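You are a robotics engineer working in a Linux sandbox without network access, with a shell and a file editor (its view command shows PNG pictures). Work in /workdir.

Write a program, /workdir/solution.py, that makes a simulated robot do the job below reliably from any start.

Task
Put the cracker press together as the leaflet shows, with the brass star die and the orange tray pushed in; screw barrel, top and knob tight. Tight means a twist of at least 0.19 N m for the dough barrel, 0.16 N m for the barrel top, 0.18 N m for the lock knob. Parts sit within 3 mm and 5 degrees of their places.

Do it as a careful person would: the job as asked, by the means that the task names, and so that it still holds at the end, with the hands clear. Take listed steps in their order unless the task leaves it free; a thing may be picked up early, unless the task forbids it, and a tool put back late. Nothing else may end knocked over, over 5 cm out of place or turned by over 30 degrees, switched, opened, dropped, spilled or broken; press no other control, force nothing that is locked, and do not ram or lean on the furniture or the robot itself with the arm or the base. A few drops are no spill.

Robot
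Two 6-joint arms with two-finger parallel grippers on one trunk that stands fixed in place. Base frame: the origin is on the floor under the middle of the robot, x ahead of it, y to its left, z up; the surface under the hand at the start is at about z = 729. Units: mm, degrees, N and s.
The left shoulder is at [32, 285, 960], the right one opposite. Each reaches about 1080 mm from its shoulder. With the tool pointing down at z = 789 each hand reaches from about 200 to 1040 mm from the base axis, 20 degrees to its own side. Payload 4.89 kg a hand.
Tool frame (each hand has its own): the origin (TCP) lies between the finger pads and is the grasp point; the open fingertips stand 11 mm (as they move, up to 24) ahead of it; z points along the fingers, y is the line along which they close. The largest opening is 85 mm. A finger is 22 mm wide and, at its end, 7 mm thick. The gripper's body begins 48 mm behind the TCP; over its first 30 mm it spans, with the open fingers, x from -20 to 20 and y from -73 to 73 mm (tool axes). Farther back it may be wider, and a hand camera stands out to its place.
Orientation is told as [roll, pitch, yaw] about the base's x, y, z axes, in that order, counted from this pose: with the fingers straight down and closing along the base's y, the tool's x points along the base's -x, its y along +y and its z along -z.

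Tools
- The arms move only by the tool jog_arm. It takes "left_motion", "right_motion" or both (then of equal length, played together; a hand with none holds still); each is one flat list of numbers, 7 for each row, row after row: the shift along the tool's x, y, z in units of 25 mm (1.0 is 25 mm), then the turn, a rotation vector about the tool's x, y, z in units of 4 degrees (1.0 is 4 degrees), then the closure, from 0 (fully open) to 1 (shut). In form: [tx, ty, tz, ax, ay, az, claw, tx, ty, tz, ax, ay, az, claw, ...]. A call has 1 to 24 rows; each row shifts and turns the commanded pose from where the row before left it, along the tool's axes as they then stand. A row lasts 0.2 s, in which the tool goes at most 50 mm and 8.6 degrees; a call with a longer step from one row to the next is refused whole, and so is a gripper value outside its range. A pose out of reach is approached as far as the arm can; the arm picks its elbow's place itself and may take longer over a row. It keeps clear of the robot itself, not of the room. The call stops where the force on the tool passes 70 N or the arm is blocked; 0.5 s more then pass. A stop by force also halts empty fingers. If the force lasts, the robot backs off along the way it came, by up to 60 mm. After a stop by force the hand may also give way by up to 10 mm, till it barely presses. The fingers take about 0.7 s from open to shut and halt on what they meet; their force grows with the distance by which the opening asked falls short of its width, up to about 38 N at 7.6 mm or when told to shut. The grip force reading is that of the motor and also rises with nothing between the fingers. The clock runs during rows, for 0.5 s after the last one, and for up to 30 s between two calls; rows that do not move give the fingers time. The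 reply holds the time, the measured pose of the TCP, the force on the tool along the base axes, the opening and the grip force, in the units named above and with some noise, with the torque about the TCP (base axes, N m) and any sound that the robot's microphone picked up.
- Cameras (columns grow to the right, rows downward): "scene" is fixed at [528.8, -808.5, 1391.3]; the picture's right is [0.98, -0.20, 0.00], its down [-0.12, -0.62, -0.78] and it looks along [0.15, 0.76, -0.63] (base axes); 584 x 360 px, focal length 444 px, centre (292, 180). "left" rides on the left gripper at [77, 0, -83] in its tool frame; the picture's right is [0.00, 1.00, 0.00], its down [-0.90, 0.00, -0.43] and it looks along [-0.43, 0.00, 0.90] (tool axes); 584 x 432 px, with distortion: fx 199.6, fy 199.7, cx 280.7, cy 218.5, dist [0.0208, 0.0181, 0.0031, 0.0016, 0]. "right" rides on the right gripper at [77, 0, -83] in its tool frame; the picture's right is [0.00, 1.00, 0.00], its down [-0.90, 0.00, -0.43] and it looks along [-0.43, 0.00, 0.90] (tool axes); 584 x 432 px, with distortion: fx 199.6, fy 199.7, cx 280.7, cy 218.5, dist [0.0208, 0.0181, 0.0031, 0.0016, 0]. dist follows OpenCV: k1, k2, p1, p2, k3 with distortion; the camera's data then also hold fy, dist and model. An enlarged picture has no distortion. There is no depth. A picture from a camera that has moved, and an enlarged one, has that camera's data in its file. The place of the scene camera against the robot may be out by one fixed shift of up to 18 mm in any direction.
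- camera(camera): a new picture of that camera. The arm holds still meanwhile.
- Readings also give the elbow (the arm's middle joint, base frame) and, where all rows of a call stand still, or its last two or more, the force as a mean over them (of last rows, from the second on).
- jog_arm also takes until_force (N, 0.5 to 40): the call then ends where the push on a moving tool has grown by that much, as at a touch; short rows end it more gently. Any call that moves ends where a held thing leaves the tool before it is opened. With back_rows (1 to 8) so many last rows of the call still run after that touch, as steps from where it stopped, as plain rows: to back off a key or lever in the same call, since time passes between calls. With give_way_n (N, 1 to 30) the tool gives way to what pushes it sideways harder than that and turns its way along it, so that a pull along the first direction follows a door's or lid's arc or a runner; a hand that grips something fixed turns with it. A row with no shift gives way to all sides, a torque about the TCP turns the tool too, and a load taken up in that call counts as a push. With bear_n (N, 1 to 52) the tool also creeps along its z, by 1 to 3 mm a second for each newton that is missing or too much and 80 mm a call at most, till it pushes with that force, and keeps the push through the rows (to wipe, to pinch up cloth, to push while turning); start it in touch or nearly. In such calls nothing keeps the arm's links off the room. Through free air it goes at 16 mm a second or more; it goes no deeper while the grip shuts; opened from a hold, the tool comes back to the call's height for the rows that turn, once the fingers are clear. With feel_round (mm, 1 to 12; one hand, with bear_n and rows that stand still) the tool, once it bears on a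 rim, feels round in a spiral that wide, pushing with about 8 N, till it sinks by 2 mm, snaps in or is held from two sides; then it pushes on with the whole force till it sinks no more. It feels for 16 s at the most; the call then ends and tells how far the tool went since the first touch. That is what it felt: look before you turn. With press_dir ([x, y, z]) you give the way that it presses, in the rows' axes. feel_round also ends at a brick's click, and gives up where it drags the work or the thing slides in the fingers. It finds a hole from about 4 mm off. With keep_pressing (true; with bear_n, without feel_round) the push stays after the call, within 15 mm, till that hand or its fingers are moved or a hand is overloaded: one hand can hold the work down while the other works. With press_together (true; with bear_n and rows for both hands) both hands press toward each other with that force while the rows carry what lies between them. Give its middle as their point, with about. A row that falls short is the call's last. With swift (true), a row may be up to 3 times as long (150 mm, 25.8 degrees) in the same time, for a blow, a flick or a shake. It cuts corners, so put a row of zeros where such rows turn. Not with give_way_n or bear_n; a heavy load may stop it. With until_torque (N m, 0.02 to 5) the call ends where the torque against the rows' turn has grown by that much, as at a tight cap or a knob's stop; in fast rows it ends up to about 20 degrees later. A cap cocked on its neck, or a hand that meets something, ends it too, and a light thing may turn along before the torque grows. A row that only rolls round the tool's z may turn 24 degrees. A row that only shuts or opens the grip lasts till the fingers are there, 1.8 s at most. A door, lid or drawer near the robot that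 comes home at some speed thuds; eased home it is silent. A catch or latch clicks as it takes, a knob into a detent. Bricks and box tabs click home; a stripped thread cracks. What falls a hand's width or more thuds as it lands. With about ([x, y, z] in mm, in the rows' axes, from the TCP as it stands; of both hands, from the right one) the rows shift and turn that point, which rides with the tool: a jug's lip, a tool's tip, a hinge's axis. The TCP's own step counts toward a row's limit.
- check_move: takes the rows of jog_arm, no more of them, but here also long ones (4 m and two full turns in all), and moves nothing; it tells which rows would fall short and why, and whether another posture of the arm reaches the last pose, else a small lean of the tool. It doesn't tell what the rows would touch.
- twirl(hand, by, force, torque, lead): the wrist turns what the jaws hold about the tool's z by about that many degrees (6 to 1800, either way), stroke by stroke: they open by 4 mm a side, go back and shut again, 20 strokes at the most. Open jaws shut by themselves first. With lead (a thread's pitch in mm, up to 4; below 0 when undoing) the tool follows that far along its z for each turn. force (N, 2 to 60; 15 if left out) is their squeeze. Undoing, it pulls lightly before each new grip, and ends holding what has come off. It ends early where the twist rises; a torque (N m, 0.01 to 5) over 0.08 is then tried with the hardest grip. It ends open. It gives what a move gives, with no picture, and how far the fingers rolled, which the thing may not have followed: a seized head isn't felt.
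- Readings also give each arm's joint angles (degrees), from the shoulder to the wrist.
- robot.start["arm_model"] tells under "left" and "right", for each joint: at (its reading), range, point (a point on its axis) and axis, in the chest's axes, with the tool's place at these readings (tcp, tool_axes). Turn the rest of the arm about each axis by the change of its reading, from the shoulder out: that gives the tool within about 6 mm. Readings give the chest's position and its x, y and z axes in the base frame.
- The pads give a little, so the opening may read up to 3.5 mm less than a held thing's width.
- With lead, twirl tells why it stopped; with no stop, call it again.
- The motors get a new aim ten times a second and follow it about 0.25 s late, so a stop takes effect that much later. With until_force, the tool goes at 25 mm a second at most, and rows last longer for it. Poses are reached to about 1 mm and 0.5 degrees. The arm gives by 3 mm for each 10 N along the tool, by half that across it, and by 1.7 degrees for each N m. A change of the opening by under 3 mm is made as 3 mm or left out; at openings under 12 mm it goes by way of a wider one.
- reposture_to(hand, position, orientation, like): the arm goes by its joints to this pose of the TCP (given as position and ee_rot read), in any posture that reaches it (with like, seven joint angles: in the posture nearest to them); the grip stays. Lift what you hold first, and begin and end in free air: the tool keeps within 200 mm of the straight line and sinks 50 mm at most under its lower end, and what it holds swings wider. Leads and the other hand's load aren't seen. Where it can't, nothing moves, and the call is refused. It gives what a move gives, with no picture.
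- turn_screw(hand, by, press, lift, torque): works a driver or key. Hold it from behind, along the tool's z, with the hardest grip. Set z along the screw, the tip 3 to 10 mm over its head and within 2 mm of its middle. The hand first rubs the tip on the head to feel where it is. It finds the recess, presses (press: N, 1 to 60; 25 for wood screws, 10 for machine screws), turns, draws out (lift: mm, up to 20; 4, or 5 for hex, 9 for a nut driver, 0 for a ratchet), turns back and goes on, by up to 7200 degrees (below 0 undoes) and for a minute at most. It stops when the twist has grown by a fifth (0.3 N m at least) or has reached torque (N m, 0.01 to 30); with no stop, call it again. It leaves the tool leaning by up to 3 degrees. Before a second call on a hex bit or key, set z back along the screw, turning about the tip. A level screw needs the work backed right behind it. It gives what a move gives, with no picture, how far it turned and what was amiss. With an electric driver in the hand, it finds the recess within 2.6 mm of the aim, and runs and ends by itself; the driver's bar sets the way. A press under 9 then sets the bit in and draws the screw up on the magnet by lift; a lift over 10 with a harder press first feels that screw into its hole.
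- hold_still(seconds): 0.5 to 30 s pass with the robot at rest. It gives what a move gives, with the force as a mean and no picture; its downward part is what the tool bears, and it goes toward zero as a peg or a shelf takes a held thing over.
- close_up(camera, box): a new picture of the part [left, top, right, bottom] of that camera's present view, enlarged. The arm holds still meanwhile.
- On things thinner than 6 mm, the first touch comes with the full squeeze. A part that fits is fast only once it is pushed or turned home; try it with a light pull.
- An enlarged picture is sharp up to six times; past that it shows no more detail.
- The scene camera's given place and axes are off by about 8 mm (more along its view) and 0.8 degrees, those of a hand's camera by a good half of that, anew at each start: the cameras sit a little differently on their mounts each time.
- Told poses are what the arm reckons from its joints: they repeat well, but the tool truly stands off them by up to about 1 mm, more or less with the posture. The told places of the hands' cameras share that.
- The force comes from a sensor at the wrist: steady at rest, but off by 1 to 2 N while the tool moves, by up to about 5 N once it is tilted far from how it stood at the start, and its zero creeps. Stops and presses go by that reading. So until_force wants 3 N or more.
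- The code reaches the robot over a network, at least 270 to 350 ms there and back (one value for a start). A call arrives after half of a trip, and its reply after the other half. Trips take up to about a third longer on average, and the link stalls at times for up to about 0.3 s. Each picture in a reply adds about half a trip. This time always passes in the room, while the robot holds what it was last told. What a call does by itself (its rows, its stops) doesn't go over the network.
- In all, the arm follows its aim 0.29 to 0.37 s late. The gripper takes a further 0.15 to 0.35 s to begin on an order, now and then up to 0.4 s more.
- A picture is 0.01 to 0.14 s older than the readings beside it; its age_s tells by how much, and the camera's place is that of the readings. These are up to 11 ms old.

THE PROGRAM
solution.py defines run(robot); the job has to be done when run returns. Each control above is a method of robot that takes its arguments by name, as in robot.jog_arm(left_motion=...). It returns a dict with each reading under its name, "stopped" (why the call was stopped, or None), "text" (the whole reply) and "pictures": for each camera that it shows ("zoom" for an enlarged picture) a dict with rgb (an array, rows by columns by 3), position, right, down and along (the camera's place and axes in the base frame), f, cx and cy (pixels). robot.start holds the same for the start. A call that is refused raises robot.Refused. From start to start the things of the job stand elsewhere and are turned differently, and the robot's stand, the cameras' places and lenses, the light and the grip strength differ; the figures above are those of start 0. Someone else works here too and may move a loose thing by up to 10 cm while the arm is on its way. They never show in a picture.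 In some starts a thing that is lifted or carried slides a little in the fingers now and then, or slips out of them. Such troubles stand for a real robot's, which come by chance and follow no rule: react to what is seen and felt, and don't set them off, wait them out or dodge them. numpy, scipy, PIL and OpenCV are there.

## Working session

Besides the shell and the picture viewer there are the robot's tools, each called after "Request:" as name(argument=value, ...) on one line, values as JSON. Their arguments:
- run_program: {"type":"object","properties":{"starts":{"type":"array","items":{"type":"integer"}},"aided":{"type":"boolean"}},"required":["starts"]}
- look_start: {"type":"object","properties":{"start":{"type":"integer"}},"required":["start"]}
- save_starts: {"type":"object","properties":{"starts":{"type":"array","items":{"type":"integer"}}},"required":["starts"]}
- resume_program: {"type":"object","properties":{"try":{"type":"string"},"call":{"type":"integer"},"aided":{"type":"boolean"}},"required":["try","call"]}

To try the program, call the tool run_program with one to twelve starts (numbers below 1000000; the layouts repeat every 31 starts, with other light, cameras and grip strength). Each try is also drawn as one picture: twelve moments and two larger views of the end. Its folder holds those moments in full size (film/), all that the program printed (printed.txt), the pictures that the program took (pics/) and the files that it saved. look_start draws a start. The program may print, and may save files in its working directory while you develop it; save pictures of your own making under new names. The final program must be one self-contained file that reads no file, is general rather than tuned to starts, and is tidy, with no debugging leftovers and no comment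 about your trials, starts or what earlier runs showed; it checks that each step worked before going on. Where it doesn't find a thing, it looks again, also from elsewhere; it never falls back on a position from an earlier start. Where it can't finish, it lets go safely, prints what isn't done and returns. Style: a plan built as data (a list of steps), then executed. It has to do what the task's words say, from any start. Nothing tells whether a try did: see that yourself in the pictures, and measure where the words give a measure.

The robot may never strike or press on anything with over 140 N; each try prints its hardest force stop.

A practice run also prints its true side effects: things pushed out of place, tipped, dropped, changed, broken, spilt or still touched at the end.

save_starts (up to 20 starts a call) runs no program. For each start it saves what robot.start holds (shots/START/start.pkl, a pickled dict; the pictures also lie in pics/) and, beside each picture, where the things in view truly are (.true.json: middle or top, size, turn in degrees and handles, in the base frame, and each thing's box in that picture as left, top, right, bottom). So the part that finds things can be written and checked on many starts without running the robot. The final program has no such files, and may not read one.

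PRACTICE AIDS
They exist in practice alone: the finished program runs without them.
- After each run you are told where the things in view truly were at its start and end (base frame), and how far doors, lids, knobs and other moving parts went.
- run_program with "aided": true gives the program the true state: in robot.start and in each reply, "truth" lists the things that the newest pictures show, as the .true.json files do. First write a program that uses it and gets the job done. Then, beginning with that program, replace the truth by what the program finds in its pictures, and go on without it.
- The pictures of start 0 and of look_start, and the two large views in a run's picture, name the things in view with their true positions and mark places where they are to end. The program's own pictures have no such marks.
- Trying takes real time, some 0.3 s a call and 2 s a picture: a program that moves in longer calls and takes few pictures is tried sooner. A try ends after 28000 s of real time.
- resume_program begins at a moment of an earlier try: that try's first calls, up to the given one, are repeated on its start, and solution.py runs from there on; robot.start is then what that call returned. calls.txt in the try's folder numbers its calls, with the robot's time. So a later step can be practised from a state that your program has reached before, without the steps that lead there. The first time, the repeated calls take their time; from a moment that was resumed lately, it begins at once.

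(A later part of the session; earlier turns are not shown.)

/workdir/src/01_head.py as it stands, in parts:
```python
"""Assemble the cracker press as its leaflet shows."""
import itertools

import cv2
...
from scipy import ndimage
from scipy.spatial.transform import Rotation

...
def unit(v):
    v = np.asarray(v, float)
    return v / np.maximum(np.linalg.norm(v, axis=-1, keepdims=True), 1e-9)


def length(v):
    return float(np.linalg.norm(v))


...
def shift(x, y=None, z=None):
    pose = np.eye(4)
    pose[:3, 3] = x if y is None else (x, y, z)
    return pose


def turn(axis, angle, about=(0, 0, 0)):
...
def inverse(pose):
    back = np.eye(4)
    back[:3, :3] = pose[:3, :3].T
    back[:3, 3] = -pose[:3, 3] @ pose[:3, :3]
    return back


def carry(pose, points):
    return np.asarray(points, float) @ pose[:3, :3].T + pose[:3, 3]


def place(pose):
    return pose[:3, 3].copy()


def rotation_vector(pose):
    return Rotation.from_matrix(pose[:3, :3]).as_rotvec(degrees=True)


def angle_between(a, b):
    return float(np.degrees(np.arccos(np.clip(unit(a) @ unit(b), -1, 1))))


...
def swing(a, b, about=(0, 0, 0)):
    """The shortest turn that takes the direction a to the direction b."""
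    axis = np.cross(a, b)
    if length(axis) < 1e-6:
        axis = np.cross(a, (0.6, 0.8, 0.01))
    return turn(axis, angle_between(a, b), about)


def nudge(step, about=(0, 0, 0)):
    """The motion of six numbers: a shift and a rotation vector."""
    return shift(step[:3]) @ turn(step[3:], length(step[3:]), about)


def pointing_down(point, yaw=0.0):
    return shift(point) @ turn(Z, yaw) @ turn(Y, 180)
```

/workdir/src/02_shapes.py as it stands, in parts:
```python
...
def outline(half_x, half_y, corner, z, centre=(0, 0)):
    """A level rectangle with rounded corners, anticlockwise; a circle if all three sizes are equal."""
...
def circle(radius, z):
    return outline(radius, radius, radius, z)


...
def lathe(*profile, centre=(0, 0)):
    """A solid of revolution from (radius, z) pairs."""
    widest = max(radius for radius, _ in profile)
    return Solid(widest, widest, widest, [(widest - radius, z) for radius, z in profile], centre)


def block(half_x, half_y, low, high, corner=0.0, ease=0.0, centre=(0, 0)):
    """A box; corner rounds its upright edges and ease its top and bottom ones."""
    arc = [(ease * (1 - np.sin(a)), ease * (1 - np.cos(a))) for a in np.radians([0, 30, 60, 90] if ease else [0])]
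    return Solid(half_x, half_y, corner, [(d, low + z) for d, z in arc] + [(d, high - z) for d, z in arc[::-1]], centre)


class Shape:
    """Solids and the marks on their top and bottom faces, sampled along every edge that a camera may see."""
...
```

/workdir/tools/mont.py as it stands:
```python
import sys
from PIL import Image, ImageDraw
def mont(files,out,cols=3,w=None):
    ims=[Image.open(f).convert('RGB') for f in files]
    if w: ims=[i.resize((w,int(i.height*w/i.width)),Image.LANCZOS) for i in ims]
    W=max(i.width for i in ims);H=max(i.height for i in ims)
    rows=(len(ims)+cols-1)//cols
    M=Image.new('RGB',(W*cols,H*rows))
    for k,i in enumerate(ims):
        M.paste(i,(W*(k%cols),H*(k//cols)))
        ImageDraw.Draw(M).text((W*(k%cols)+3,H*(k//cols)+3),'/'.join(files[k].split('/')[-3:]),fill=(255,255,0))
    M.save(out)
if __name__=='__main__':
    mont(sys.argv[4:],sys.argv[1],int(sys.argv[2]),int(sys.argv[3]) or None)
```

Request:
run_program(starts=[31,33,37,39], aided=true)

```text
start 31: the program ran to its end; ended at 27 s after 18 calls; force stops 0; side effects: none; picture: runs/023_start31/film.png
truly, at the start (base frame, mm): press stand middle [869.0, -90.0, 767.0], turned -174.0 degrees; catch tray middle [896.0, 174.0, 738.0], turned 172.0 degrees; star die middle [814.0, 128.0, 735.0], turned 93.0 degrees; plunger middle [716.0, 64.0, 794.0], turned 79.0 degrees; plunger handle middle [583.0, -343.0, 734.0], turned 64.0 degrees; dough barrel middle [969.0, -214.0, 746.0], turned -131.0 degrees; barrel top middle [786.0, -337.0, 740.0], turned 152.0 degrees; lock knob middle [651.0, -308.0, 737.0], turned 147.0 degrees; ribbon die middle [732.0, 178.0, 735.0], turned -62.0 degrees; brown mailer left inner wall middle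 [666.0, -611.0, 722.0], turned to 0.0 degrees (shut 90.0, open 0.0); brown mailer left wall top middle [664.0, -640.0, 722.0], turned to 0.0 degrees (shut 90.0, open 0.0); press parts board middle [824.0, 138.0, 725.0], turned -87.0 degrees; brown mailer left front ear middle [574.0, -665.0, 722.0], turned to -0.0 degrees (shut 90.0, open 0.0); press parts board middle [747.0, -311.0, 725.0], turned -102.0 degrees; brown mailer left outer wall middle [661.0, -670.0, 722.0], turned to 0.0 degrees (shut 90.0, open 0.0); brown mailer left back ear middle [747.0, -681.0, 722.0], turned to 0.0 degrees (shut 90.0, open 0.0)
truly, at the end (base frame, mm): press stand middle [869.0, -90.0, 767.0], turned -174.0 degrees; catch tray middle [896.0, 174.0, 738.0], turned 172.0 degrees; star die middle [814.0, 128.0, 735.0], turned 93.0 degrees; plunger middle [716.0, 64.0, 794.0], turned 79.0 degrees; plunger handle middle [583.0, -343.0, 734.0], turned 64.0 degrees; dough barrel middle [969.0, -214.0, 746.0], turned -131.0 degrees; barrel top middle [786.0, -337.0, 740.0], turned 152.0 degrees; lock knob middle [651.0, -308.0, 737.0], turned 147.0 degrees; press parts board middle [747.0, -311.0, 725.0], turned -102.0 degrees
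truly, parts that move: brown mailer left inner wall turns from 90 (shut) to 0 (open) degrees: 0 at the start, 0 to 0 on the way, 0 at the end; brown mailer left wall top turns from 90 (shut) to 0 (open) degrees: 0 at the start, 0 to 0 on the way, 0 at the end; brown mailer left front ear turns from 90 (shut) to 0 (open) degrees: -0 at the start, -0 to -0 on the way, -0 at the end; brown mailer left outer wall turns from 90 (shut) to 0 (open) degrees: 0 at the start, 0 to 0 on the way, 0 at the end; brown mailer left back ear turns from 90 (shut) to 0 (open) degrees: 0 at the start, 0 to 0 on the way, 0 at the end; brown mailer front wall turns from 90 (shut) to 0 (open) degrees: 0 at the start, 0 to 0 on the way, 0 at the end

start 33: the program ran to its end; ended at 28 s after 18 calls; force stops 0; side effects: none; picture: runs/023_start33/film.png
truly, at the start (base frame, mm): press stand middle [888.0, -53.0, 768.0], turned 89.0 degrees; catch tray middle [838.0, 278.0, 739.0], turned -44.0 degrees; star die middle [848.0, 141.0, 737.0], turned 36.0 degrees; plunger middle [1006.0, 199.0, 756.0], turned 149.0 degrees; plunger handle middle [694.0, -184.0, 738.0], turned 21.0 degrees; dough barrel middle [763.0, -300.0, 756.0], turned 173.0 degrees; barrel top middle [629.0, -322.0, 741.0], turned 54.0 degrees; lock knob middle [893.0, -237.0, 735.0], turned 113.0 degrees; ribbon die middle [708.0, 282.0, 737.0], turned -83.0 degrees; press parts board middle [735.0, -265.0, 726.0], turned -103.0 degrees; press parts board middle [779.0, 211.0, 726.0], turned -108.0 degrees
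truly, at the end (base frame, mm): press stand middle [888.0, -53.0, 768.0], turned 89.0 degrees; catch tray middle [838.0, 278.0, 739.0], turned -44.0 degrees; star die middle [848.0, 141.0, 737.0], turned 36.0 degrees; plunger middle [1006.0, 199.0, 756.0], turned 149.0 degrees; plunger handle middle [694.0, -184.0, 738.0], turned 21.0 degrees; dough barrel middle [763.0, -300.0, 756.0], turned 173.0 degrees; barrel top middle [629.0, -322.0, 741.0], turned 54.0 degrees; lock knob middle [893.0, -237.0, 735.0], turned 113.0 degrees; press parts board middle [735.0, -265.0, 726.0], turned -103.0 degrees
truly, parts that move: brown mailer left front ear turns from 90 (shut) to 0 (open) degrees: -0 at the start, -0 to -0 on the way, -0 at the end; brown mailer left inner wall turns from 90 (shut) to 0 (open) degrees: 0 at the start, 0 to 0 on the way, 0 at the end; brown mailer left wall top turns from 90 (shut) to 0 (open) degrees: 0 at the start, 0 to 0 on the way, 0 at the end; brown mailer left outer wall turns from 90 (shut) to 0 (open) degrees: 0 at the start, 0 to 0 on the way, 0 at the end; brown mailer front wall turns from 90 (shut) to 0 (open) degrees: 0 at the start, 0 to 0 on the way, 0 at the end

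start 37: the program ran to its end; ended at 24 s after 18 calls; force stops 0; side effects: none; picture: runs/023_start37/film.png
truly, at the start (base frame, mm): press stand middle [806.0, -87.0, 784.0], turned -86.0 degrees; catch tray middle [913.0, 239.0, 753.0], turned 68.0 degrees; star die middle [616.0, 122.0, 751.0], turned 53.0 degrees; plunger middle [911.0, 149.0, 812.0], turned 105.0 degrees; plunger handle middle [582.0, -344.0, 754.0], turned 178.0 degrees; dough barrel middle [725.0, -274.0, 772.0], turned 48.0 degrees; barrel top middle [839.0, -355.0, 756.0], turned 22.0 degrees; lock knob middle [673.0, -392.0, 755.0], turned -96.0 degrees; ribbon die middle [704.0, 229.0, 753.0], turned -81.0 degrees; press parts board middle [778.0, 160.0, 742.0], turned -106.0 degrees; press parts board middle [702.0, -303.0, 742.0], turned -101.0 degrees
truly, at the end (base frame, mm): press stand middle [806.0, -87.0, 784.0], turned -86.0 degrees; catch tray middle [913.0, 239.0, 753.0], turned 68.0 degrees; star die middle [616.0, 122.0, 751.0], turned 53.0 degrees; plunger middle [911.0, 149.0, 812.0], turned 105.0 degrees; plunger handle middle [582.0, -344.0, 754.0], turned 178.0 degrees; dough barrel middle [725.0, -274.0, 772.0], turned 48.0 degrees; barrel top middle [839.0, -355.0, 756.0], turned 22.0 degrees; lock knob middle [673.0, -392.0, 755.0], turned -96.0 degrees; press parts board middle [702.0, -303.0, 742.0], turned -101.0 degrees; press parts board middle [778.0, 160.0, 742.0], turned -106.0 degrees
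truly, parts that move: brown mailer left front ear turns from 90 (shut) to 0 (open) degrees: -0 at the start, -0 to -0 on the way, -0 at the end; brown mailer left inner wall turns from 90 (shut) to 0 (open) degrees: 0 at the start, 0 to 0 on the way, 0 at the end; brown mailer left wall top turns from 90 (shut) to 0 (open) degrees: 0 at the start, 0 to 0 on the way, 0 at the end; brown mailer left outer wall turns from 90 (shut) to 0 (open) degrees: 0 at the start, 0 to 0 on the way, 0 at the end; brown mailer front wall turns from 90 (shut) to 0 (open) degrees: 0 at the start, 0 to 0 on the way, 0 at the end; brown mailer left back ear turns from 90 (shut) to 0 (open) degrees: 0 at the start, 0 to 0 on the way, 0 at the end

start 39: the program ran to its end; ended at 28 s after 18 calls; force stops 0; side effects: none; picture: runs/023_start39/film.png
truly, at the start (base frame, mm): press stand middle [837.0, 236.0, 777.0], turned -169.0 degrees; catch tray middle [721.0, 505.0, 748.0], turned -105.0 degrees; star die middle [835.0, 452.0, 744.0], turned -178.0 degrees; plunger middle [646.0, 222.0, 742.0], turned 1.0 degrees; plunger handle middle [744.0, 46.0, 747.0], turned 16.0 degrees; dough barrel middle [922.0, 14.0, 761.0], turned 41.0 degrees; barrel top middle [630.0, 100.0, 747.0], turned -87.0 degrees; lock knob middle [695.0, -97.0, 747.0], turned -39.0 degrees; press parts board middle [775.0, 10.0, 735.0], turned -80.0 degrees; ribbon die middle [599.0, 458.0, 745.0], turned -58.0 degrees; press parts board middle [694.0, 425.0, 735.0], turned -83.0 degrees; brown mailer left inner wall middle [767.0, -311.0, 732.0], turned to 0.0 degrees (shut 90.0, open 0.0); brown mailer left wall top middle [771.0, -341.0, 732.0], turned to 0.0 degrees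 (shut 90.0, open 0.0); brown mailer left front ear middle [688.0, -383.0, 732.0], turned to -0.0 degrees (shut 90.0, open 0.0); brown mailer left outer wall middle [774.0, -370.0, 732.0], turned to 0.0 degrees (shut 90.0, open 0.0)
truly, at the end (base frame, mm): press stand middle [837.0, 236.0, 777.0], turned -169.0 degrees; catch tray middle [721.0, 505.0, 748.0], turned -105.0 degrees; star die middle [835.0, 452.0, 744.0], turned -178.0 degrees; plunger middle [646.0, 222.0, 742.0], turned 1.0 degrees; plunger handle middle [744.0, 46.0, 747.0], turned 16.0 degrees; dough barrel middle [922.0, 14.0, 761.0], turned 41.0 degrees; barrel top middle [630.0, 100.0, 747.0], turned -87.0 degrees; lock knob middle [695.0, -97.0, 747.0], turned -39.0 degrees; ribbon die middle [599.0, 458.0, 745.0], turned -58.0 degrees; press parts board middle [775.0, 10.0, 735.0], turned -80.0 degrees; press parts board middle [694.0, 425.0, 735.0], turned -83.0 degrees; brown mailer left inner wall middle [767.0, -311.0, 732.0], turned to 0.0 degrees (shut 90.0, open 0.0); brown mailer left wall top middle [771.0, -341.0, 732.0], turned to 0.0 degrees (shut 90.0, open 0.0)
truly, parts that move: brown mailer left inner wall turns from 90 (shut) to 0 (open) degrees: 0 at the start, 0 to 0 on the way, 0 at the end; brown mailer left wall top turns from 90 (shut) to 0 (open) degrees: 0 at the start, 0 to 0 on the way, 0 at the end; brown mailer left front ear turns from 90 (shut) to 0 (open) degrees: -0 at the start, -0 to -0 on the way, -0 at the end; brown mailer left outer wall turns from 90 (shut) to 0 (open) degrees: 0 at the start, 0 to 0 on the way, 0 at the end; brown mailer front wall turns from 90 (shut) to 0 (open) degrees: 0 at the start, 0 to 0 on the way, 0 at the end; brown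 mailer right front ear turns from 90 (shut) to 0 (open) degrees: -0 at the start, -0 to -0 on the way, -0 at the end; brown mailer left back ear turns from 90 (shut) to 0 (open) degrees: 0 at the start, 0 to 0 on the way, 0 at the end; brown mailer left lid wing turns from 90 (shut) to 0 (open) degrees: 0 at the start, 0 to 0 on the way, 0 at the end
```

```bash
cd /workdir; python3 tools/mont.py tmp/a.png 4 480 runs/023_start31/pics/*zoom.png runs/023_start33/pics/*zoom.png
```

```text
(no output)
```

View /workdir/tmp/a.png

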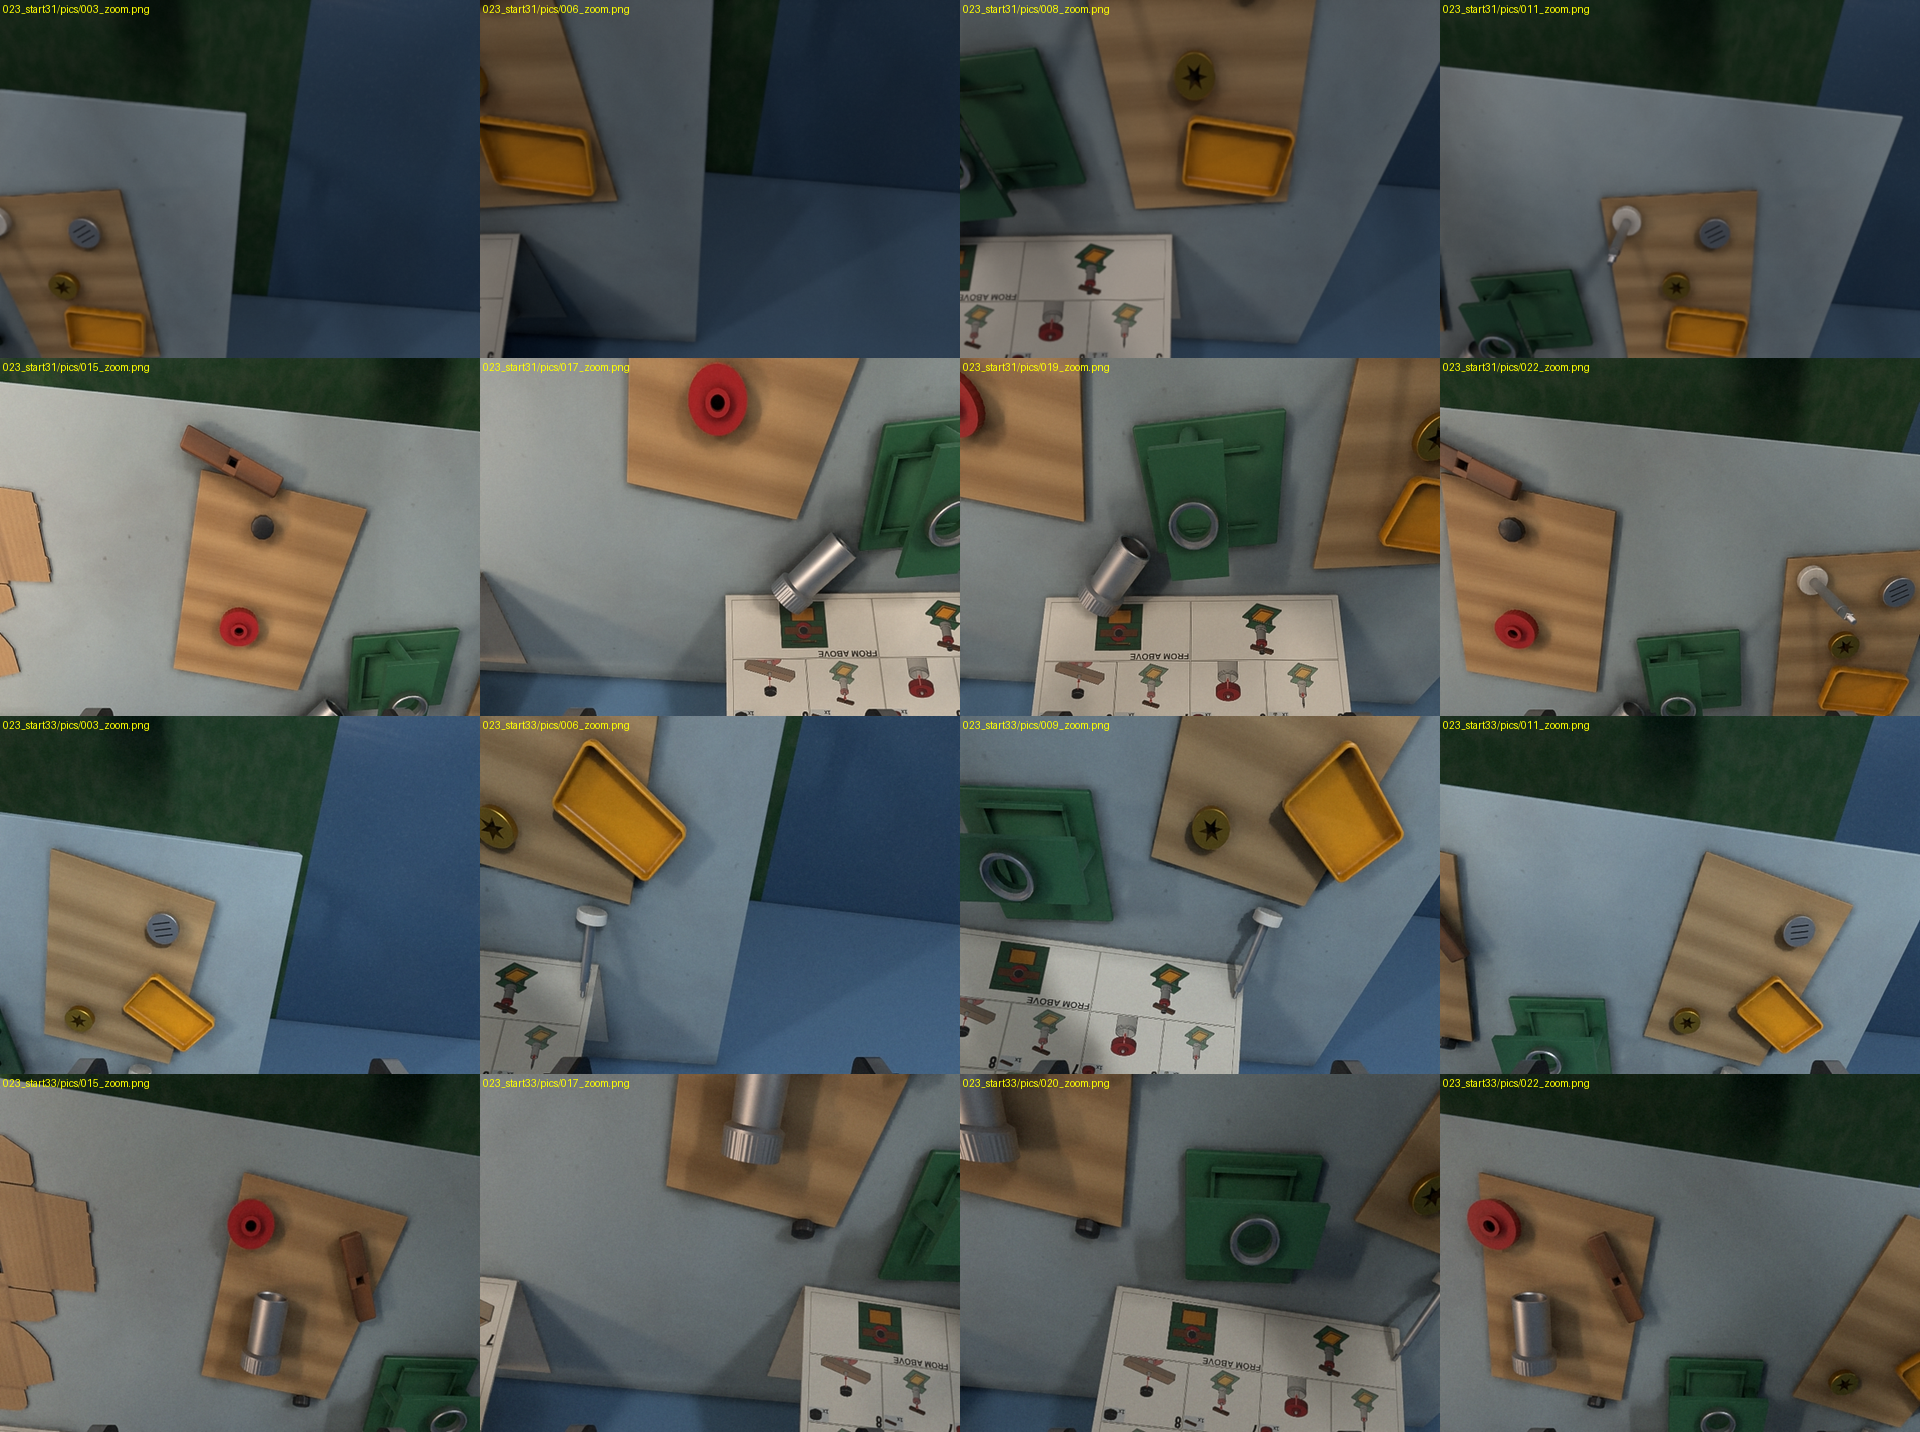

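```bash
cd /workdir; cat dev/geofit3.py | head -40; python3 - <<'EOF'
import pickle,cv2,numpy as np
log=pickle.load(open('runs/004_start14/log.pkl','rb'))
print([(i,e['name']) for i,e in enumerate(log)])
seen={};ims=[]
for e in log:
    seen[e['name']]=seen.get(e['name'],0)+1
    if seen[e['name']]==2 or (e['name']=='press stand' and seen[e['name']] in(1,4,6)):
        im=np.asarray(e['pic']['rgb']); ims.append(cv2.resize(np.clip(im*1.4,0,255).astype(np.uint8),(480,358)))
while len(ims)%4: ims.append(ims[0]*0)
cv2.imwrite('tmp/a.png',np.vstack([np.hstack(ims[i:i+4]) for i in range(0,len(ims),4)])[...,::-1])
EOF
```

```text
__name__='x'
exec(open('/workdir/dev/geofit.py').read())
log=pickle.load(open('/workdir/runs/004_start14/log.pkl','rb'))
cal=pickle.load(open('/workdir/tmp/cal14.pkl','rb'))
def vs(n): return [V(e) for e in log if e['name']==n]
def stand(p):
    return Shape([block(p['A'],p['B'],p['z0'],p['z1'],2.51,2.5,centre=(0,-20)),block(p['bx'],p['bw'],p['b0'],80),lathe((p['rr'],80),(p['rr'],p['rt'])),
      *[lathe((p['pr'],p['zz']),(p['pr'],p['b0']),centre=(s*p['px'],0)) for s in(1,-1)],
      *[block(p['lw'],p['ll'],p['zz'],p['lz'],centre=(s*p['lx'],p['ly'])) for s in(1,-1)],block(p['sx'],p['sw'],p['zz'],p['sz'],centre=(0,p['sy']))])
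SP=dict(A=70,B=75,z0=2,z1=12,zz=12.2,bx=66.1,bw=32.1,b0=70.2,rr=23.6,rt=91,pr=9,px=56,lw=2,ll=54.1,lz=16.1,lx=41,ly=-15,sx=43,sw=2.4,sz=21.5,sy=41.6)
for hs in (('left',),('right',),('left','right')):
  v=[x for x in vs('press stand') if x.h in hs]
  par,pose=fit(stand,SP,list(SP),shift(749.4,-15,734.3)@turn(Z,165.6)@shift(0,20,0),v,cal,(0,1,2,5),hs,ks=(5,4,4,3,3,3,2,2,2,2,2,2)); print(place(pose))
im=draw(stand(par),pose,[v[-1],v[3]],cal,None)
grid([cv2.resize(i,None,fx=1.6,fy=1.6) for i in im],'/workdir/tmp/a.png',2)
print([(x.f,x.cx,x.cy,x.rgb.shape) for x in v[:4]])
for e in log[:3]+log[-3:]:
    p=e['pic']; print(e['R'].T@(np.array(p['position'])-e['p']),(e['R'].T@np.array([p['right'],p['down'],p['along']]).T).round(4).ravel())
[(0, 'press stand'), (1, 'press stand'), (2, 'press stand'), (3, 'press stand'), (4, 'press stand'), (5, 'press stand'), (6, 'press stand'), (7, 'press stand'), (8, 'dough barrel'), (9, 'dough barrel'), (10, 'dough barrel'), (11, 'barrel top'), (12, 'barrel top'), (13, 'barrel top'), (14, 'lock knob'), (15, 'lock knob'), (16, 'lock knob'), (17, 'plunger handle'), (18, 'plunger handle'), (19, 'plunger handle'), (20, 'press stand'), (21, 'press stand'), (22, 'press stand'), (23, 'press stand'), (24, 'press stand'), (25, 'press stand'), (26, 'press stand'), (27, 'press stand'), (28, 'star die'), (29, 'star die'), (30, 'star die'), (31, 'ribbon die'), (32, 'ribbon die'), (33, 'ribbon die'), (34, 'catch tray'), (35, 'catch tray'), (36, 'catch tray'), (37, 'plunger'), (38, 'plunger'), (39, 'plunger'), (40, 'plunger'), (41, 'plunger'), (42, 'plunger')]
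```

View /workdir/tmp/a.png

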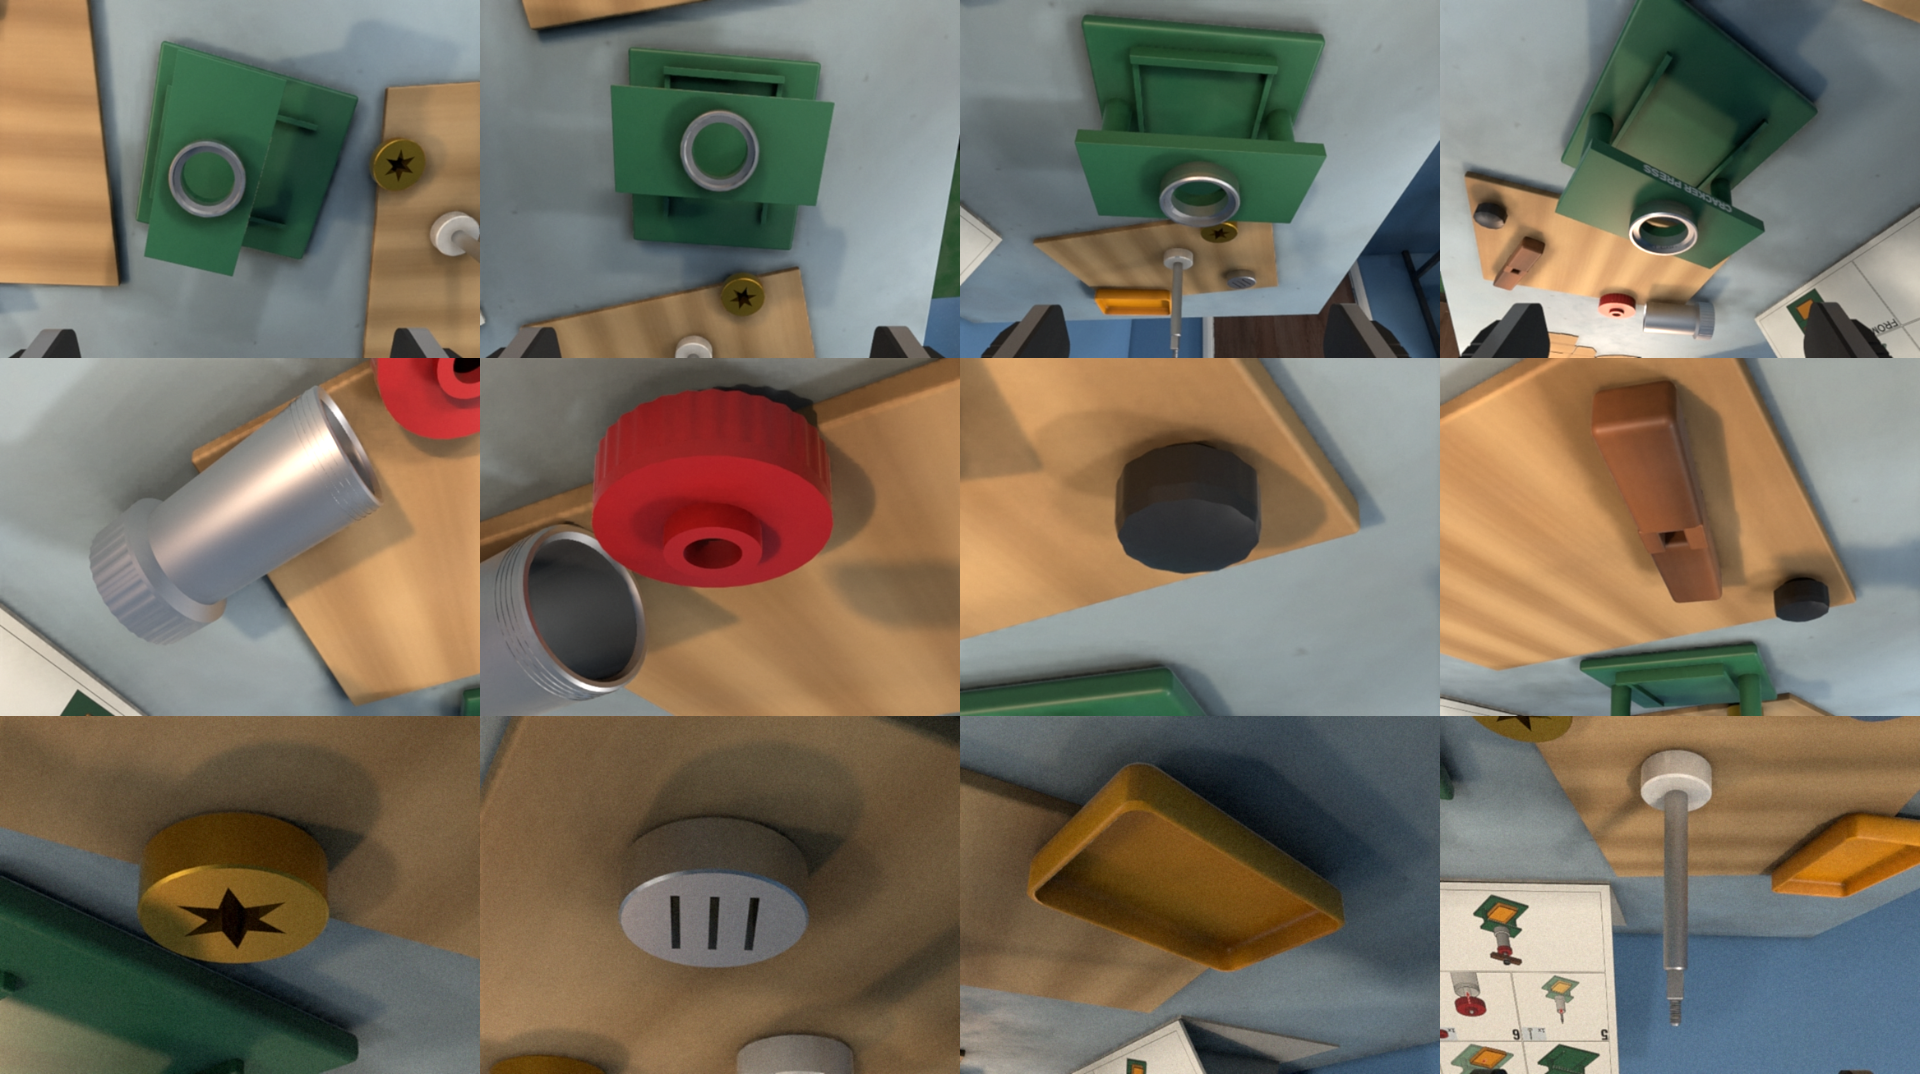

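```bash
cd /workdir; cat > src/03_things.py <<'EOF'
# ------------------------------------------------------------------ things
# Each thing's frame has its origin under its axis and z up; the stand's front is its -y.

STAR = np.array([(r * np.cos(a), r * np.sin(a), 0) for r, a in zip([13.5, 5] * 6, np.radians(np.arange(0, 360, 30)))])
DIE = lathe((19.4, 0), (20, 0.6), (20, 12.4), (19.4, 13))
BOARD = Shape([block(100, 140, 0, 8)], spacing=8)
SHAPES = {
    "stand": Shape([block(70, 75, 2, 12, 2.6, 2.5, (0, -20)), block(66, 32, 70, 80), lathe((23.7, 80), (23.7, 91)),
                    block(43, 2.6, 12, 22, centre=(0, 41.6)),
                    *[lathe((9, 12), (9, 70), centre=(x, 0)) for x in (-56, 56)],
                    *[block(2, 54.3, 12, 16.5, centre=(x, -15.4)) for x in (-41.2, 41.2)]], spacing=3),
    "tray": Shape([block(38, 58, 0, 18, 7, 1.5)], [outline(35, 55, 4, 18)]),
    "star die": Shape([DIE], [STAR + 13 * Z], [STAR], spacing=1.5),
    "ribbon die": Shape([DIE]),
    "barrel": Shape([lathe((28, 0), (28, 22), (22, 26)), lathe((22, 26), (22, 100))],
                    [circle(19, 100)], [circle(24.5, 0)]),
    "plunger": Shape([lathe((18.2, 0), (18.2, 13)), lathe((6, 13), (6, 104)), lathe((4.8, 104), (4.8, 118)),
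                      lathe((3, 118), (3, 131))]),
    "top": Shape([lathe((27, 0), (27, 16)), lathe((11, 16), (11, 22))], [circle(6.4, 22)], [circle(22.5, 0)]),
    "handle": Shape([block(58, 12, 0, 16, 3.1, 3)], [outline(4.6, 4.6, 0, 16)], [outline(4.6, 4.6, 0, 0)]),
    "knob": Shape([lathe((9, 0), (9, 3)), lathe((13.6, 3), (13.6, 15), (8, 16.4), (1, 17))], [], [circle(3.2, 0)],
                  spacing=1.5),
    "left board": BOARD,
    "right board": BOARD,
    "leaflet": Shape([block(210, 148, -2, 0, centre=(0, 148))], spacing=10),
}


class Trouble(Exception):
    """Something went otherwise than planned; the step may be tried again."""


class Thing:
    def __init__(self, name):
        self.name = name
        self.shape = SHAPES[name]
        self.pose = None

    @property
    def middle(self):
        return carry(self.pose, self.shape.middle)


class Cell:
    """The robot, its latest readings and what is known of the table."""

    def __init__(self, robot):
        self.robot = robot
        self.reading = robot.start
        self.arms = [Arm(self, "left"), Arm(self, "right")]
        self.things = {name: Thing(name) for name in SHAPES}
        self.table = 730.0

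    def call(self, control, **arguments):
        reply = getattr(self.robot, control)(**arguments)
        if "left_position" in reply:
            self.reading = reply
        return reply

    def obstacles(self, ignore=()):
        held = [arm.load for arm in self.arms]
        return [t for t in self.things.values() if t.pose is not None and t not in ignore and t not in held]

    def clearance(self, centres, radii, ignore=(), enough=60.0):
        """For each set of spheres, its distance to the table and the things on it, up to enough."""
        gaps = np.minimum(centres[..., 2] - self.table - radii, enough)
        radii = np.broadcast_to(radii, gaps.shape)
        for thing in self.obstacles(ignore):
            near = ((centres - thing.middle) ** 2).sum(-1) < (thing.shape.radius + radii + enough) ** 2
            if near.any():
                distance = thing.shape.distance(carry(inverse(thing.pose), centres[near]))
                gaps[near] = np.minimum(gaps[near], distance - radii[near])
        return gaps.min(-1)


EOF
cat > src/04_arm.py <<'EOF'
# -------------------------------------------------------------------- arms

UPPER_ARM, FOREARM, WRIST_OFFSET, WRIST_LINK, TOOL_LENGTH = 425, 392, 134, 100, 242
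ROLL_LIMIT = 170
WIDEST = 85
CAMERA = shift(77, 0, -83) @ turn(Y, -25.5) @ turn(Z, 90)


def fingertip(opening):
    """How far the fingertips stand ahead of the TCP."""
    return 11 + 54 * (np.sqrt(1 - ((opening / 2 - 5) / 57.15) ** 2) - 0.755)


@functools.lru_cache(maxsize=None)
def hand_spheres(opening):
    """Rows of x, y, z and radius that cover the gripper and, last, its camera, in the tool's frame."""
    pad, tip = opening / 2, fingertip(opening)
    finger = [(x, pad + y, tip - 0.5, 0.5) for x in (-10.5, 10.5) for y in (0.5, 7)]
    finger += [(x, pad + 3.8, tip - z, 3.8) for x in (-7.5, 0, 7.5) for z in (3.8, 10.5)]
    finger += [(x, pad + 6.5, tip - z, 6.5) for x in (-5, 5) for z in (19, 27, 35, 43)]
    bend = np.arcsin((pad - 5) / 57.15) - np.radians(34)
    knuckle, joint = np.array([30.6 + 32 * np.cos(bend), -83.4 - 32 * np.sin(bend)]), np.array([pad + 25, tip - 51])
    finger += [(x, *p, 10) for x in (-6, 6) for p in [*np.linspace(knuckle, joint, 4), (pad + 15, tip - 44), (44, -82)]]
    finger += [(x, *p, 9) for x in (-12, 0, 12) for p in np.linspace((pad + 9, tip - 49), (18, -66), 3)]
    body = [(0, y, -69, 21.5) for y in (-20, 0, 20)] + [(0, y, -92, 33) for y in (-12, 12)]
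    body += [(0, 0, -z, 43) for z in (128, 160, 195)] + [(0, 0, -245, 52), (0, 0, -275, 50)]
    body += [(-40, 0, -92, 25), (-40, 0, -112, 25), (55, 0, -115, 18), (83, 0, -98, 26)]
    return np.array(finger + [(x, -y, z, r) for x, y, z, r in finger] + body, float)


class Posture:
    """How an arm stands for each of some TCP places and tool directions, with its elbow up."""

    def __init__(self, arm, points, axes):
        self.wrist = points - TOOL_LENGTH * axes
        x, y, _ = (self.wrist - arm.base).T
        bearing = np.arctan2(y, x) - np.arcsin(np.clip(arm.inward * WRIST_OFFSET / np.hypot(x, y), -1, 1))
        out = np.c_[np.cos(bearing), np.sin(bearing), 0 * x]
        across = np.cross(Z, out)
        self.link = unit(np.cross(axes, across))
        self.knuckle = self.wrist - WRIST_LINK * self.link
        self.cuff = self.knuckle - arm.inward * WRIST_OFFSET * across
        span = np.linalg.norm(self.cuff - arm.base, axis=1, keepdims=True)
        along = (self.cuff - arm.base) / span
        part = np.minimum((span ** 2 + UPPER_ARM ** 2 - FOREARM ** 2) / (2 * span), UPPER_ARM)
        self.elbow = arm.base + part * along + np.sqrt(UPPER_ARM ** 2 - part ** 2) * np.cross(along, across)
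        self.stretch = span[:, 0] / (UPPER_ARM + FOREARM)
        self.fine = ((0.4 < self.stretch) & (self.stretch < 0.988) & (np.abs((axes * across).sum(1)) < 0.92)
                     & (self.link[:, 2] > -0.8) & ((self.link * out).sum(1) > 0.1))
        self.strain = (np.maximum(self.stretch - 0.9, 0) / 0.02) ** 2

    def rolls(self, poses):
        """The angle of the last joint for tool poses with these places and directions."""
        x = poses[:, :3, 0]
        return np.degrees(np.arctan2((np.cross(x, self.link) * poses[:, :3, 2]).sum(1), -(x * self.link).sum(1)))

    def spheres(self):
        forearm = [self.cuff + k * (self.elbow - self.cuff) for k in (0, 0.15, 0.3, 0.5, 0.7)]
        return np.stack([self.knuckle, (self.knuckle + self.wrist) / 2, (self.knuckle + self.cuff) / 2, *forearm], 1)


class Arm:
    def __init__(self, cell, side):
        self.cell, self.side = cell, side
        self.inward = -1 if side == "left" else 1
        self.base = np.add(cell.reading["chest position"], (60, -420 * self.inward, 0))
        self.opening = min(self.read("width"), WIDEST)
        self.aim = self.pose
        self.mount = np.zeros(6)
        self.load, self.hold = None, None

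    def read(self, name):
        return np.array(self.cell.reading[f"{self.side}_{name}"], float)

    @property
    def pose(self):
        pose = shift(self.read("position"))
        pose[:3, :3] = Rotation.from_euler("xyz", self.read("ee_rot"), degrees=True).as_matrix()
        return pose @ turn(Y, 180)

    @property
    def other(self):
        return next(arm for arm in self.cell.arms if arm is not self)

    def posture(self, poses):
        return Posture(self, poses[:, :3, 3], poses[:, :3, 2])

    def roll(self, pose):
        return float(self.posture(pose[None]).rolls(pose[None])[0])

    def spheres(self, poses, opening=None):
        """Centres (one set for each pose) and radii of spheres that cover the hand and the forearm."""
        hand = hand_spheres(round(float(self.read("width") if opening is None else opening)))
        limb = self.posture(poses).spheres()
        return np.concatenate([carry(poses, hand[:, :3]), limb], 1), np.r_[hand[:, 3], np.full(limb.shape[1], 58)]

    def clearance(self, poses, opening=None, ignore=()):
        """For each pose, the room that the arm has from the table, the things on it and the other arm."""
        centres, radii = self.spheres(poses, opening)
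        theirs, sizes = self.other.spheres(self.other.pose[None])
        mine, big = radii > 9.5, sizes > 9.5
        apart = cdist(centres[:, mine].reshape(-1, 3), theirs[0, big]) - sizes[big]
        apart = (apart.min(1).reshape(len(poses), -1) - radii[mine]).min(1)
        return np.minimum(self.cell.clearance(centres, radii, ignore), apart)

    def cheapest(self, poses, costs, room):
        """The pose of least cost that is in reach and has that much room."""
        posture = self.posture(poses)
        usable = np.flatnonzero(posture.fine & (np.abs(posture.rolls(poses)) < ROLL_LIMIT))
        usable = usable[np.argsort((costs + posture.strain)[usable])]
        for k in range(0, len(usable), 40):
            some = poses[usable[k:k + 40]]
            free = self.clearance(some) > room
            if free.any():
                return some[free][0]
        return None

    def sweep(self, waypoints, step, angle):
        """Poses one row apart through waypoints of place, tool direction and roll, eased at both ends."""
        w = np.array([np.r_[point, axis, roll] for point, axis, roll in waypoints])
        rows = [max(length(b[:3] - a[:3]) / step,
                    (1.3 * angle_between(a[3:6], b[3:6]) + abs(b[6] - a[6]) + 0.1 * length(b[:2] - a[:2])) / angle, 1e-3)
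                for a, b in zip(w, w[1:])]
        marks = np.r_[0, np.cumsum(rows)]
        pace = np.r_[0.3, 0.65, np.ones(max(int(marks[-1]) - 1, 0)), 0.65, 0.3, 0.1]
        w = np.array([np.interp(np.cumsum(pace) / pace.sum() * marks[-1], marks, column) for column in w.T]).T
        axes, rolls = unit(w[:, 3:6]), np.radians(w[:, 6:])
        link = Posture(self, w[:, :3], axes).link
        x = -np.cos(rolls) * link - np.sin(rolls) * np.cross(axes, link)
        poses = np.tile(np.eye(4), (len(w), 1, 1))
        poses[:, :3] = np.stack([x, np.cross(axes, x), axes, w[:, :3]], 2)
        return poses

    def waypoint(self, pose, height=0.0, draw=0.0):
        """A pose as a waypoint: raised to a height, and drawn toward the shoulder as told or as the reach demands."""
        point = place(pose)
        if height or draw:
            point[2] = max(point[2], height)
            points = point + np.arange(draw, draw + 250, 10)[:, None] * unit((self.base - point) * (1, 1, 0))
            point = points[np.argmax(Posture(self, points, np.tile(pose[:3, 2], (len(points), 1))).stretch < 0.965)]
        return point, pose[:3, 2], self.roll(pose)

    def route(self, goal):
        """The best of some ways to a pose: short, in reach and well clear of everything."""
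        step, angle = (22, 6) if self.load else (36, 7.5)
        ends = self.waypoint(self.aim), self.waypoint(goal)
        heights = [max(self.aim[2, 3], goal[2, 3])] + [self.cell.table + h for h in (150, 220, 290, 360, 430)]
        ways = [[]] + [[self.waypoint(self.aim, h, a), self.waypoint(goal, h, b)]
                       for h in heights for a, b in ((0, 0), (90, 0), (0, 90), (170, 170))]
        options = sorted((self.sweep([ends[0], *way, ends[1]], step, angle) for way in ways), key=len)
        best, least = None, np.inf
        for poses in options:
            if len(poses) < least and self.posture(poses).fine[1:].all():
                room = self.clearance(poses)
                if self.load:
                    room = np.minimum(room, self.cell.clearance(carry(poses @ self.hold, self.load.shape.skin), 0))
                cost = len(poses) + ((np.maximum(50 - room, 0) / 20) ** 3).sum()
                if cost < least and room.min() > min(8, room[0] - 1, room[-1] - 1):
                    best, least = poses, cost
        if best is None:
            raise Trouble(f"the {self.side} arm finds no free way")
        return best

    def play(self, poses, **options):
        """Run the tool through poses, one a row; returns why it stopped early, if it did."""
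        for k in range(0, len(poses), 24):
            rows = []
            for pose in poses[k:k + 24]:
                step, self.aim = inverse(self.aim) @ pose, pose
                rows += [*place(step) / 25, *rotation_vector(step) / 4, 1 - self.opening / WIDEST]
            reply = self.cell.call("jog_arm", **{f"{self.side}_motion": [float(v) for v in rows]}, **options)
            error = inverse(self.aim) @ self.pose
            if reply["stopped"] or "bear_n" in options or "out of reach" in reply["text"]:
                self.aim = self.pose
            else:
                self.aim = self.aim @ nudge(0.3 * np.r_[place(error), rotation_vector(error)])
            if reply["stopped"]:
                return reply["stopped"]
        return None

    def travel(self, goal):
        """Go to a pose through free air."""
        stopped = self.play(self.route(goal))
        if stopped or length(place(self.pose) - place(goal)) > 12:
            raise Trouble(f"the {self.side} arm did not get through: {stopped or 'it fell short'}")

    def glide(self, goal, speed=60.0, **options):
        """Go straight to a pose near by, at a speed in mm a second."""
        return self.play(self.sweep([self.waypoint(self.aim), self.waypoint(goal)], 0.2 * speed, 4), **options)

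    def grip(self, opening):
        self.opening = min(opening, WIDEST)
        self.play([self.aim])

    def face(self, point, direction, distance, roll=None, above=16):
        """Bring the camera to look at a point as nearly as may be along a direction and from a distance."""
        sight = CAMERA @ turn(X, above)
        sides = [unit(np.cross(direction, carry(turn(Z, a), X))) for a in range(10, 370, 45)]
        directions = [direction] + [carry(turn(side, lean), direction) for side in sides for lean in (12, 25, 40)]
        spins = np.array([turn(Z, a) @ inverse(sight) for a in range(0, 360, 15)])
        poses, costs = [], []
        for d, farther in itertools.product(directions, (1, 1.2, 1.5)):
            poses.append(shift(point) @ swing(Z, d) @ shift(0, 0, -distance * farther) @ spins)
            costs += [angle_between(d, direction) + 60 * (farther - 1)] * len(spins)
        poses = np.concatenate(poses)
        rolls = self.posture(poses).rolls(poses)
        costs += 0.08 * np.abs(rolls - self.roll(self.aim)) if roll is None else 0.4 * np.abs(rolls - roll)
        goal = self.cheapest(poses, costs, 35)
        if goal is None:
            raise Trouble(f"the {self.side} camera finds no place to look from")
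        self.travel(goal)

    def photograph(self, point, radius):
        """An enlarged picture of a ball round a point, or None if the camera is turned away from it."""
        lens = self.cell.lenses[self.side]
        x, y, z = carry(inverse(self.pose @ CAMERA), point + radius * np.r_[np.eye(3), -np.eye(3)] @ (self.pose @ CAMERA)[:3, :3].T).T
        if z.min() < 20:
            return None
        spots = np.c_[x / z, y / z] * lens["f"] + (lens["cx"], lens["cy"])
        size = np.array(lens["rgb"].shape[1::-1])
        half = size / 2 * np.clip((np.ptp(spots, axis=0) / size).max(), 1 / 6, 1)
        middle = np.clip((spots.min(0) + spots.max(0)) / 2, half, size - half)
        return self.enlarge(np.r_[middle - half, middle + half])

    def enlarge(self, box):
        reply = self.cell.call("close_up", camera=self.side, box=[int(v) for v in box])
        return View(reply["pictures"]["zoom"], self)


EOF
python3 - <<'EOF'
s=open('/workdir/src/01_head.py').read()
s=s.replace("import itertools\n","import functools\nimport itertools\n").replace("from scipy.spatial.transform","from scipy.spatial.distance import cdist\nfrom scipy.spatial.transform")
s=s.replace('''def carry(pose, points):
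    return np.asarray(points, float) @ pose[:3, :3].T + pose[:3, 3]
''','''def carry(pose, points):
    """Points moved by a pose, or by each of a stack of poses."""
    offset = pose[:3, 3] if pose.ndim == 2 else pose[:, None, :3, 3]
    return np.asarray(points, float) @ pose[..., :3, :3].swapaxes(-1, -2) + offset
''')
open('/workdir/src/01_head.py','w').write(s)
EOF
cat > dev/s1.py <<'EOF'
import pickle
LOG=[]
class View:
    def __init__(s,pic,arm):
        LOG.append(dict(pic=dict(pic),side=arm.side,reading={k:v for k,v in arm.cell.reading.items() if k not in('pictures','truth')},truth=TRUTH[0]))
TRUTH=[None]
def run(robot):
    cell=Cell(robot); cell.lenses=robot.start['pictures']
    call=cell.call
    def c2(control,**k):
        r=call(control,**k); TRUTH[0]=r.get('truth'); return r
    cell.call=c2
    L,R=cell.arms
    R.travel(pointing_down((430,-400,1080)))
    for arm in cell.arms:
        for x,y in ((610,310),(720,260),(720,40),(610,90)):
            arm.travel(pointing_down((x,-arm.inward*y,1090))@turn(Y,-15))
            for box in ((20,0,340,240),(240,0,560,240)): arm.enlarge(box)
        t=next(t for e in LOG for t in e['truth'] if t['name']=='press stand'); c=np.array(t['centre'])
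        out=unit((c-arm.base)*(1,1,0))
        for bearing,lean,roll in ((0,12,-150),(70,35,-75),(0,45,0),(-70,35,75),(0,12,150)):
            d=carry(turn(Z,bearing),out)*np.sin(np.radians(lean))-Z*np.cos(np.radians(lean))
            arm.face(c,d,300,roll); arm.photograph(c,120)
        arm.travel(pointing_down((430,-400*arm.inward,1080)))
    pickle.dump(LOG,open('log.pkl','wb'))
EOF
cat src/0[1-4]*.py dev/s1.py > solution.py
```

```text
(no output)
```

Request:
run_program(starts=[62], aided=true)

```text
start 62: the program ran to its end; ended at 110 s after 51 calls; force stops 0; side effects: none; picture: runs/024_start62/film.png
truly, at the start (base frame, mm): press stand middle [869.0, -90.0, 781.0], turned -174.0 degrees; catch tray middle [896.0, 173.0, 752.0], turned 172.0 degrees; star die middle [814.0, 128.0, 749.0], turned 93.0 degrees; plunger middle [716.0, 64.0, 808.0], turned 79.0 degrees; plunger handle middle [583.0, -343.0, 748.0], turned 64.0 degrees; dough barrel middle [969.0, -214.0, 760.0], turned -131.0 degrees; barrel top middle [786.0, -337.0, 754.0], turned 152.0 degrees; lock knob middle [651.0, -308.0, 751.0], turned 147.0 degrees; ribbon die middle [732.0, 178.0, 749.0], turned -62.0 degrees; press parts board middle [747.0, -311.0, 739.0], turned -102.0 degrees; press parts board middle [824.0, 138.0, 739.0], turned -87.0 degrees; brown mailer left inner wall middle [666.0, -611.0, 736.0], turned to 0.0 degrees (shut 90.0, open 0.0); brown mailer left wall top middle [664.0, -640.0, 736.0], turned to 0.0 degrees (shut 90.0, open 0.0)
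truly, at the end (base frame, mm): press stand middle [869.0, -90.0, 781.0], turned -174.0 degrees; catch tray middle [896.0, 173.0, 752.0], turned 172.0 degrees; star die middle [814.0, 128.0, 749.0], turned 93.0 degrees; plunger middle [716.0, 64.0, 808.0], turned 79.0 degrees; plunger handle middle [583.0, -343.0, 748.0], turned 64.0 degrees; dough barrel middle [969.0, -214.0, 760.0], turned -131.0 degrees; barrel top middle [786.0, -337.0, 754.0], turned 152.0 degrees; lock knob middle [651.0, -308.0, 751.0], turned 147.0 degrees
truly, parts that move: brown mailer left inner wall turns from 90 (shut) to 0 (open) degrees: 0 at the start, 0 to 0 on the way, 0 at the end; brown mailer left wall top turns from 90 (shut) to 0 (open) degrees: 0 at the start, 0 to 0 on the way, 0 at the end
```

```bash
cd /workdir; python3 tools/mont.py tmp/a.png 6 320 runs/024_start62/pics/*zoom.png; cat runs/024_start62/calls.txt | tr '\n' ';' | sed 's/ s jog_arm/j/g; s/ s close_up/c/g'
```

```text
1 2.8j;2 6.0j;3 6.4c;4 6.9c;5 9.5j;6 9.8c;7 10.4c;8 13.5j;9 13.9c;10 14.4c;11 16.9j;12 17.3c;13 17.8c;14 23.7j;15 25.1j;16 25.4c;17 30.2j;18 30.5c;19 35.3j;20 35.6c;21 40.6j;22 41.0c;23 45.9j;24 46.3c;25 52.2j;26 54.6j;27 57.8j;28 58.1c;29 58.6c;30 61.2j;31 61.5c;32 62.1c;33 65.2j;34 65.6c;35 66.2c;36 68.7j;37 69.1c;38 69.6c;39 75.6j;40 77.5j;41 77.9c;42 82.7j;43 83.0c;44 88.6j;45 89.0c;46 94.4j;47 94.7c;48 99.9j;49 100.3c;50 106.2j;51 109.4j;
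```

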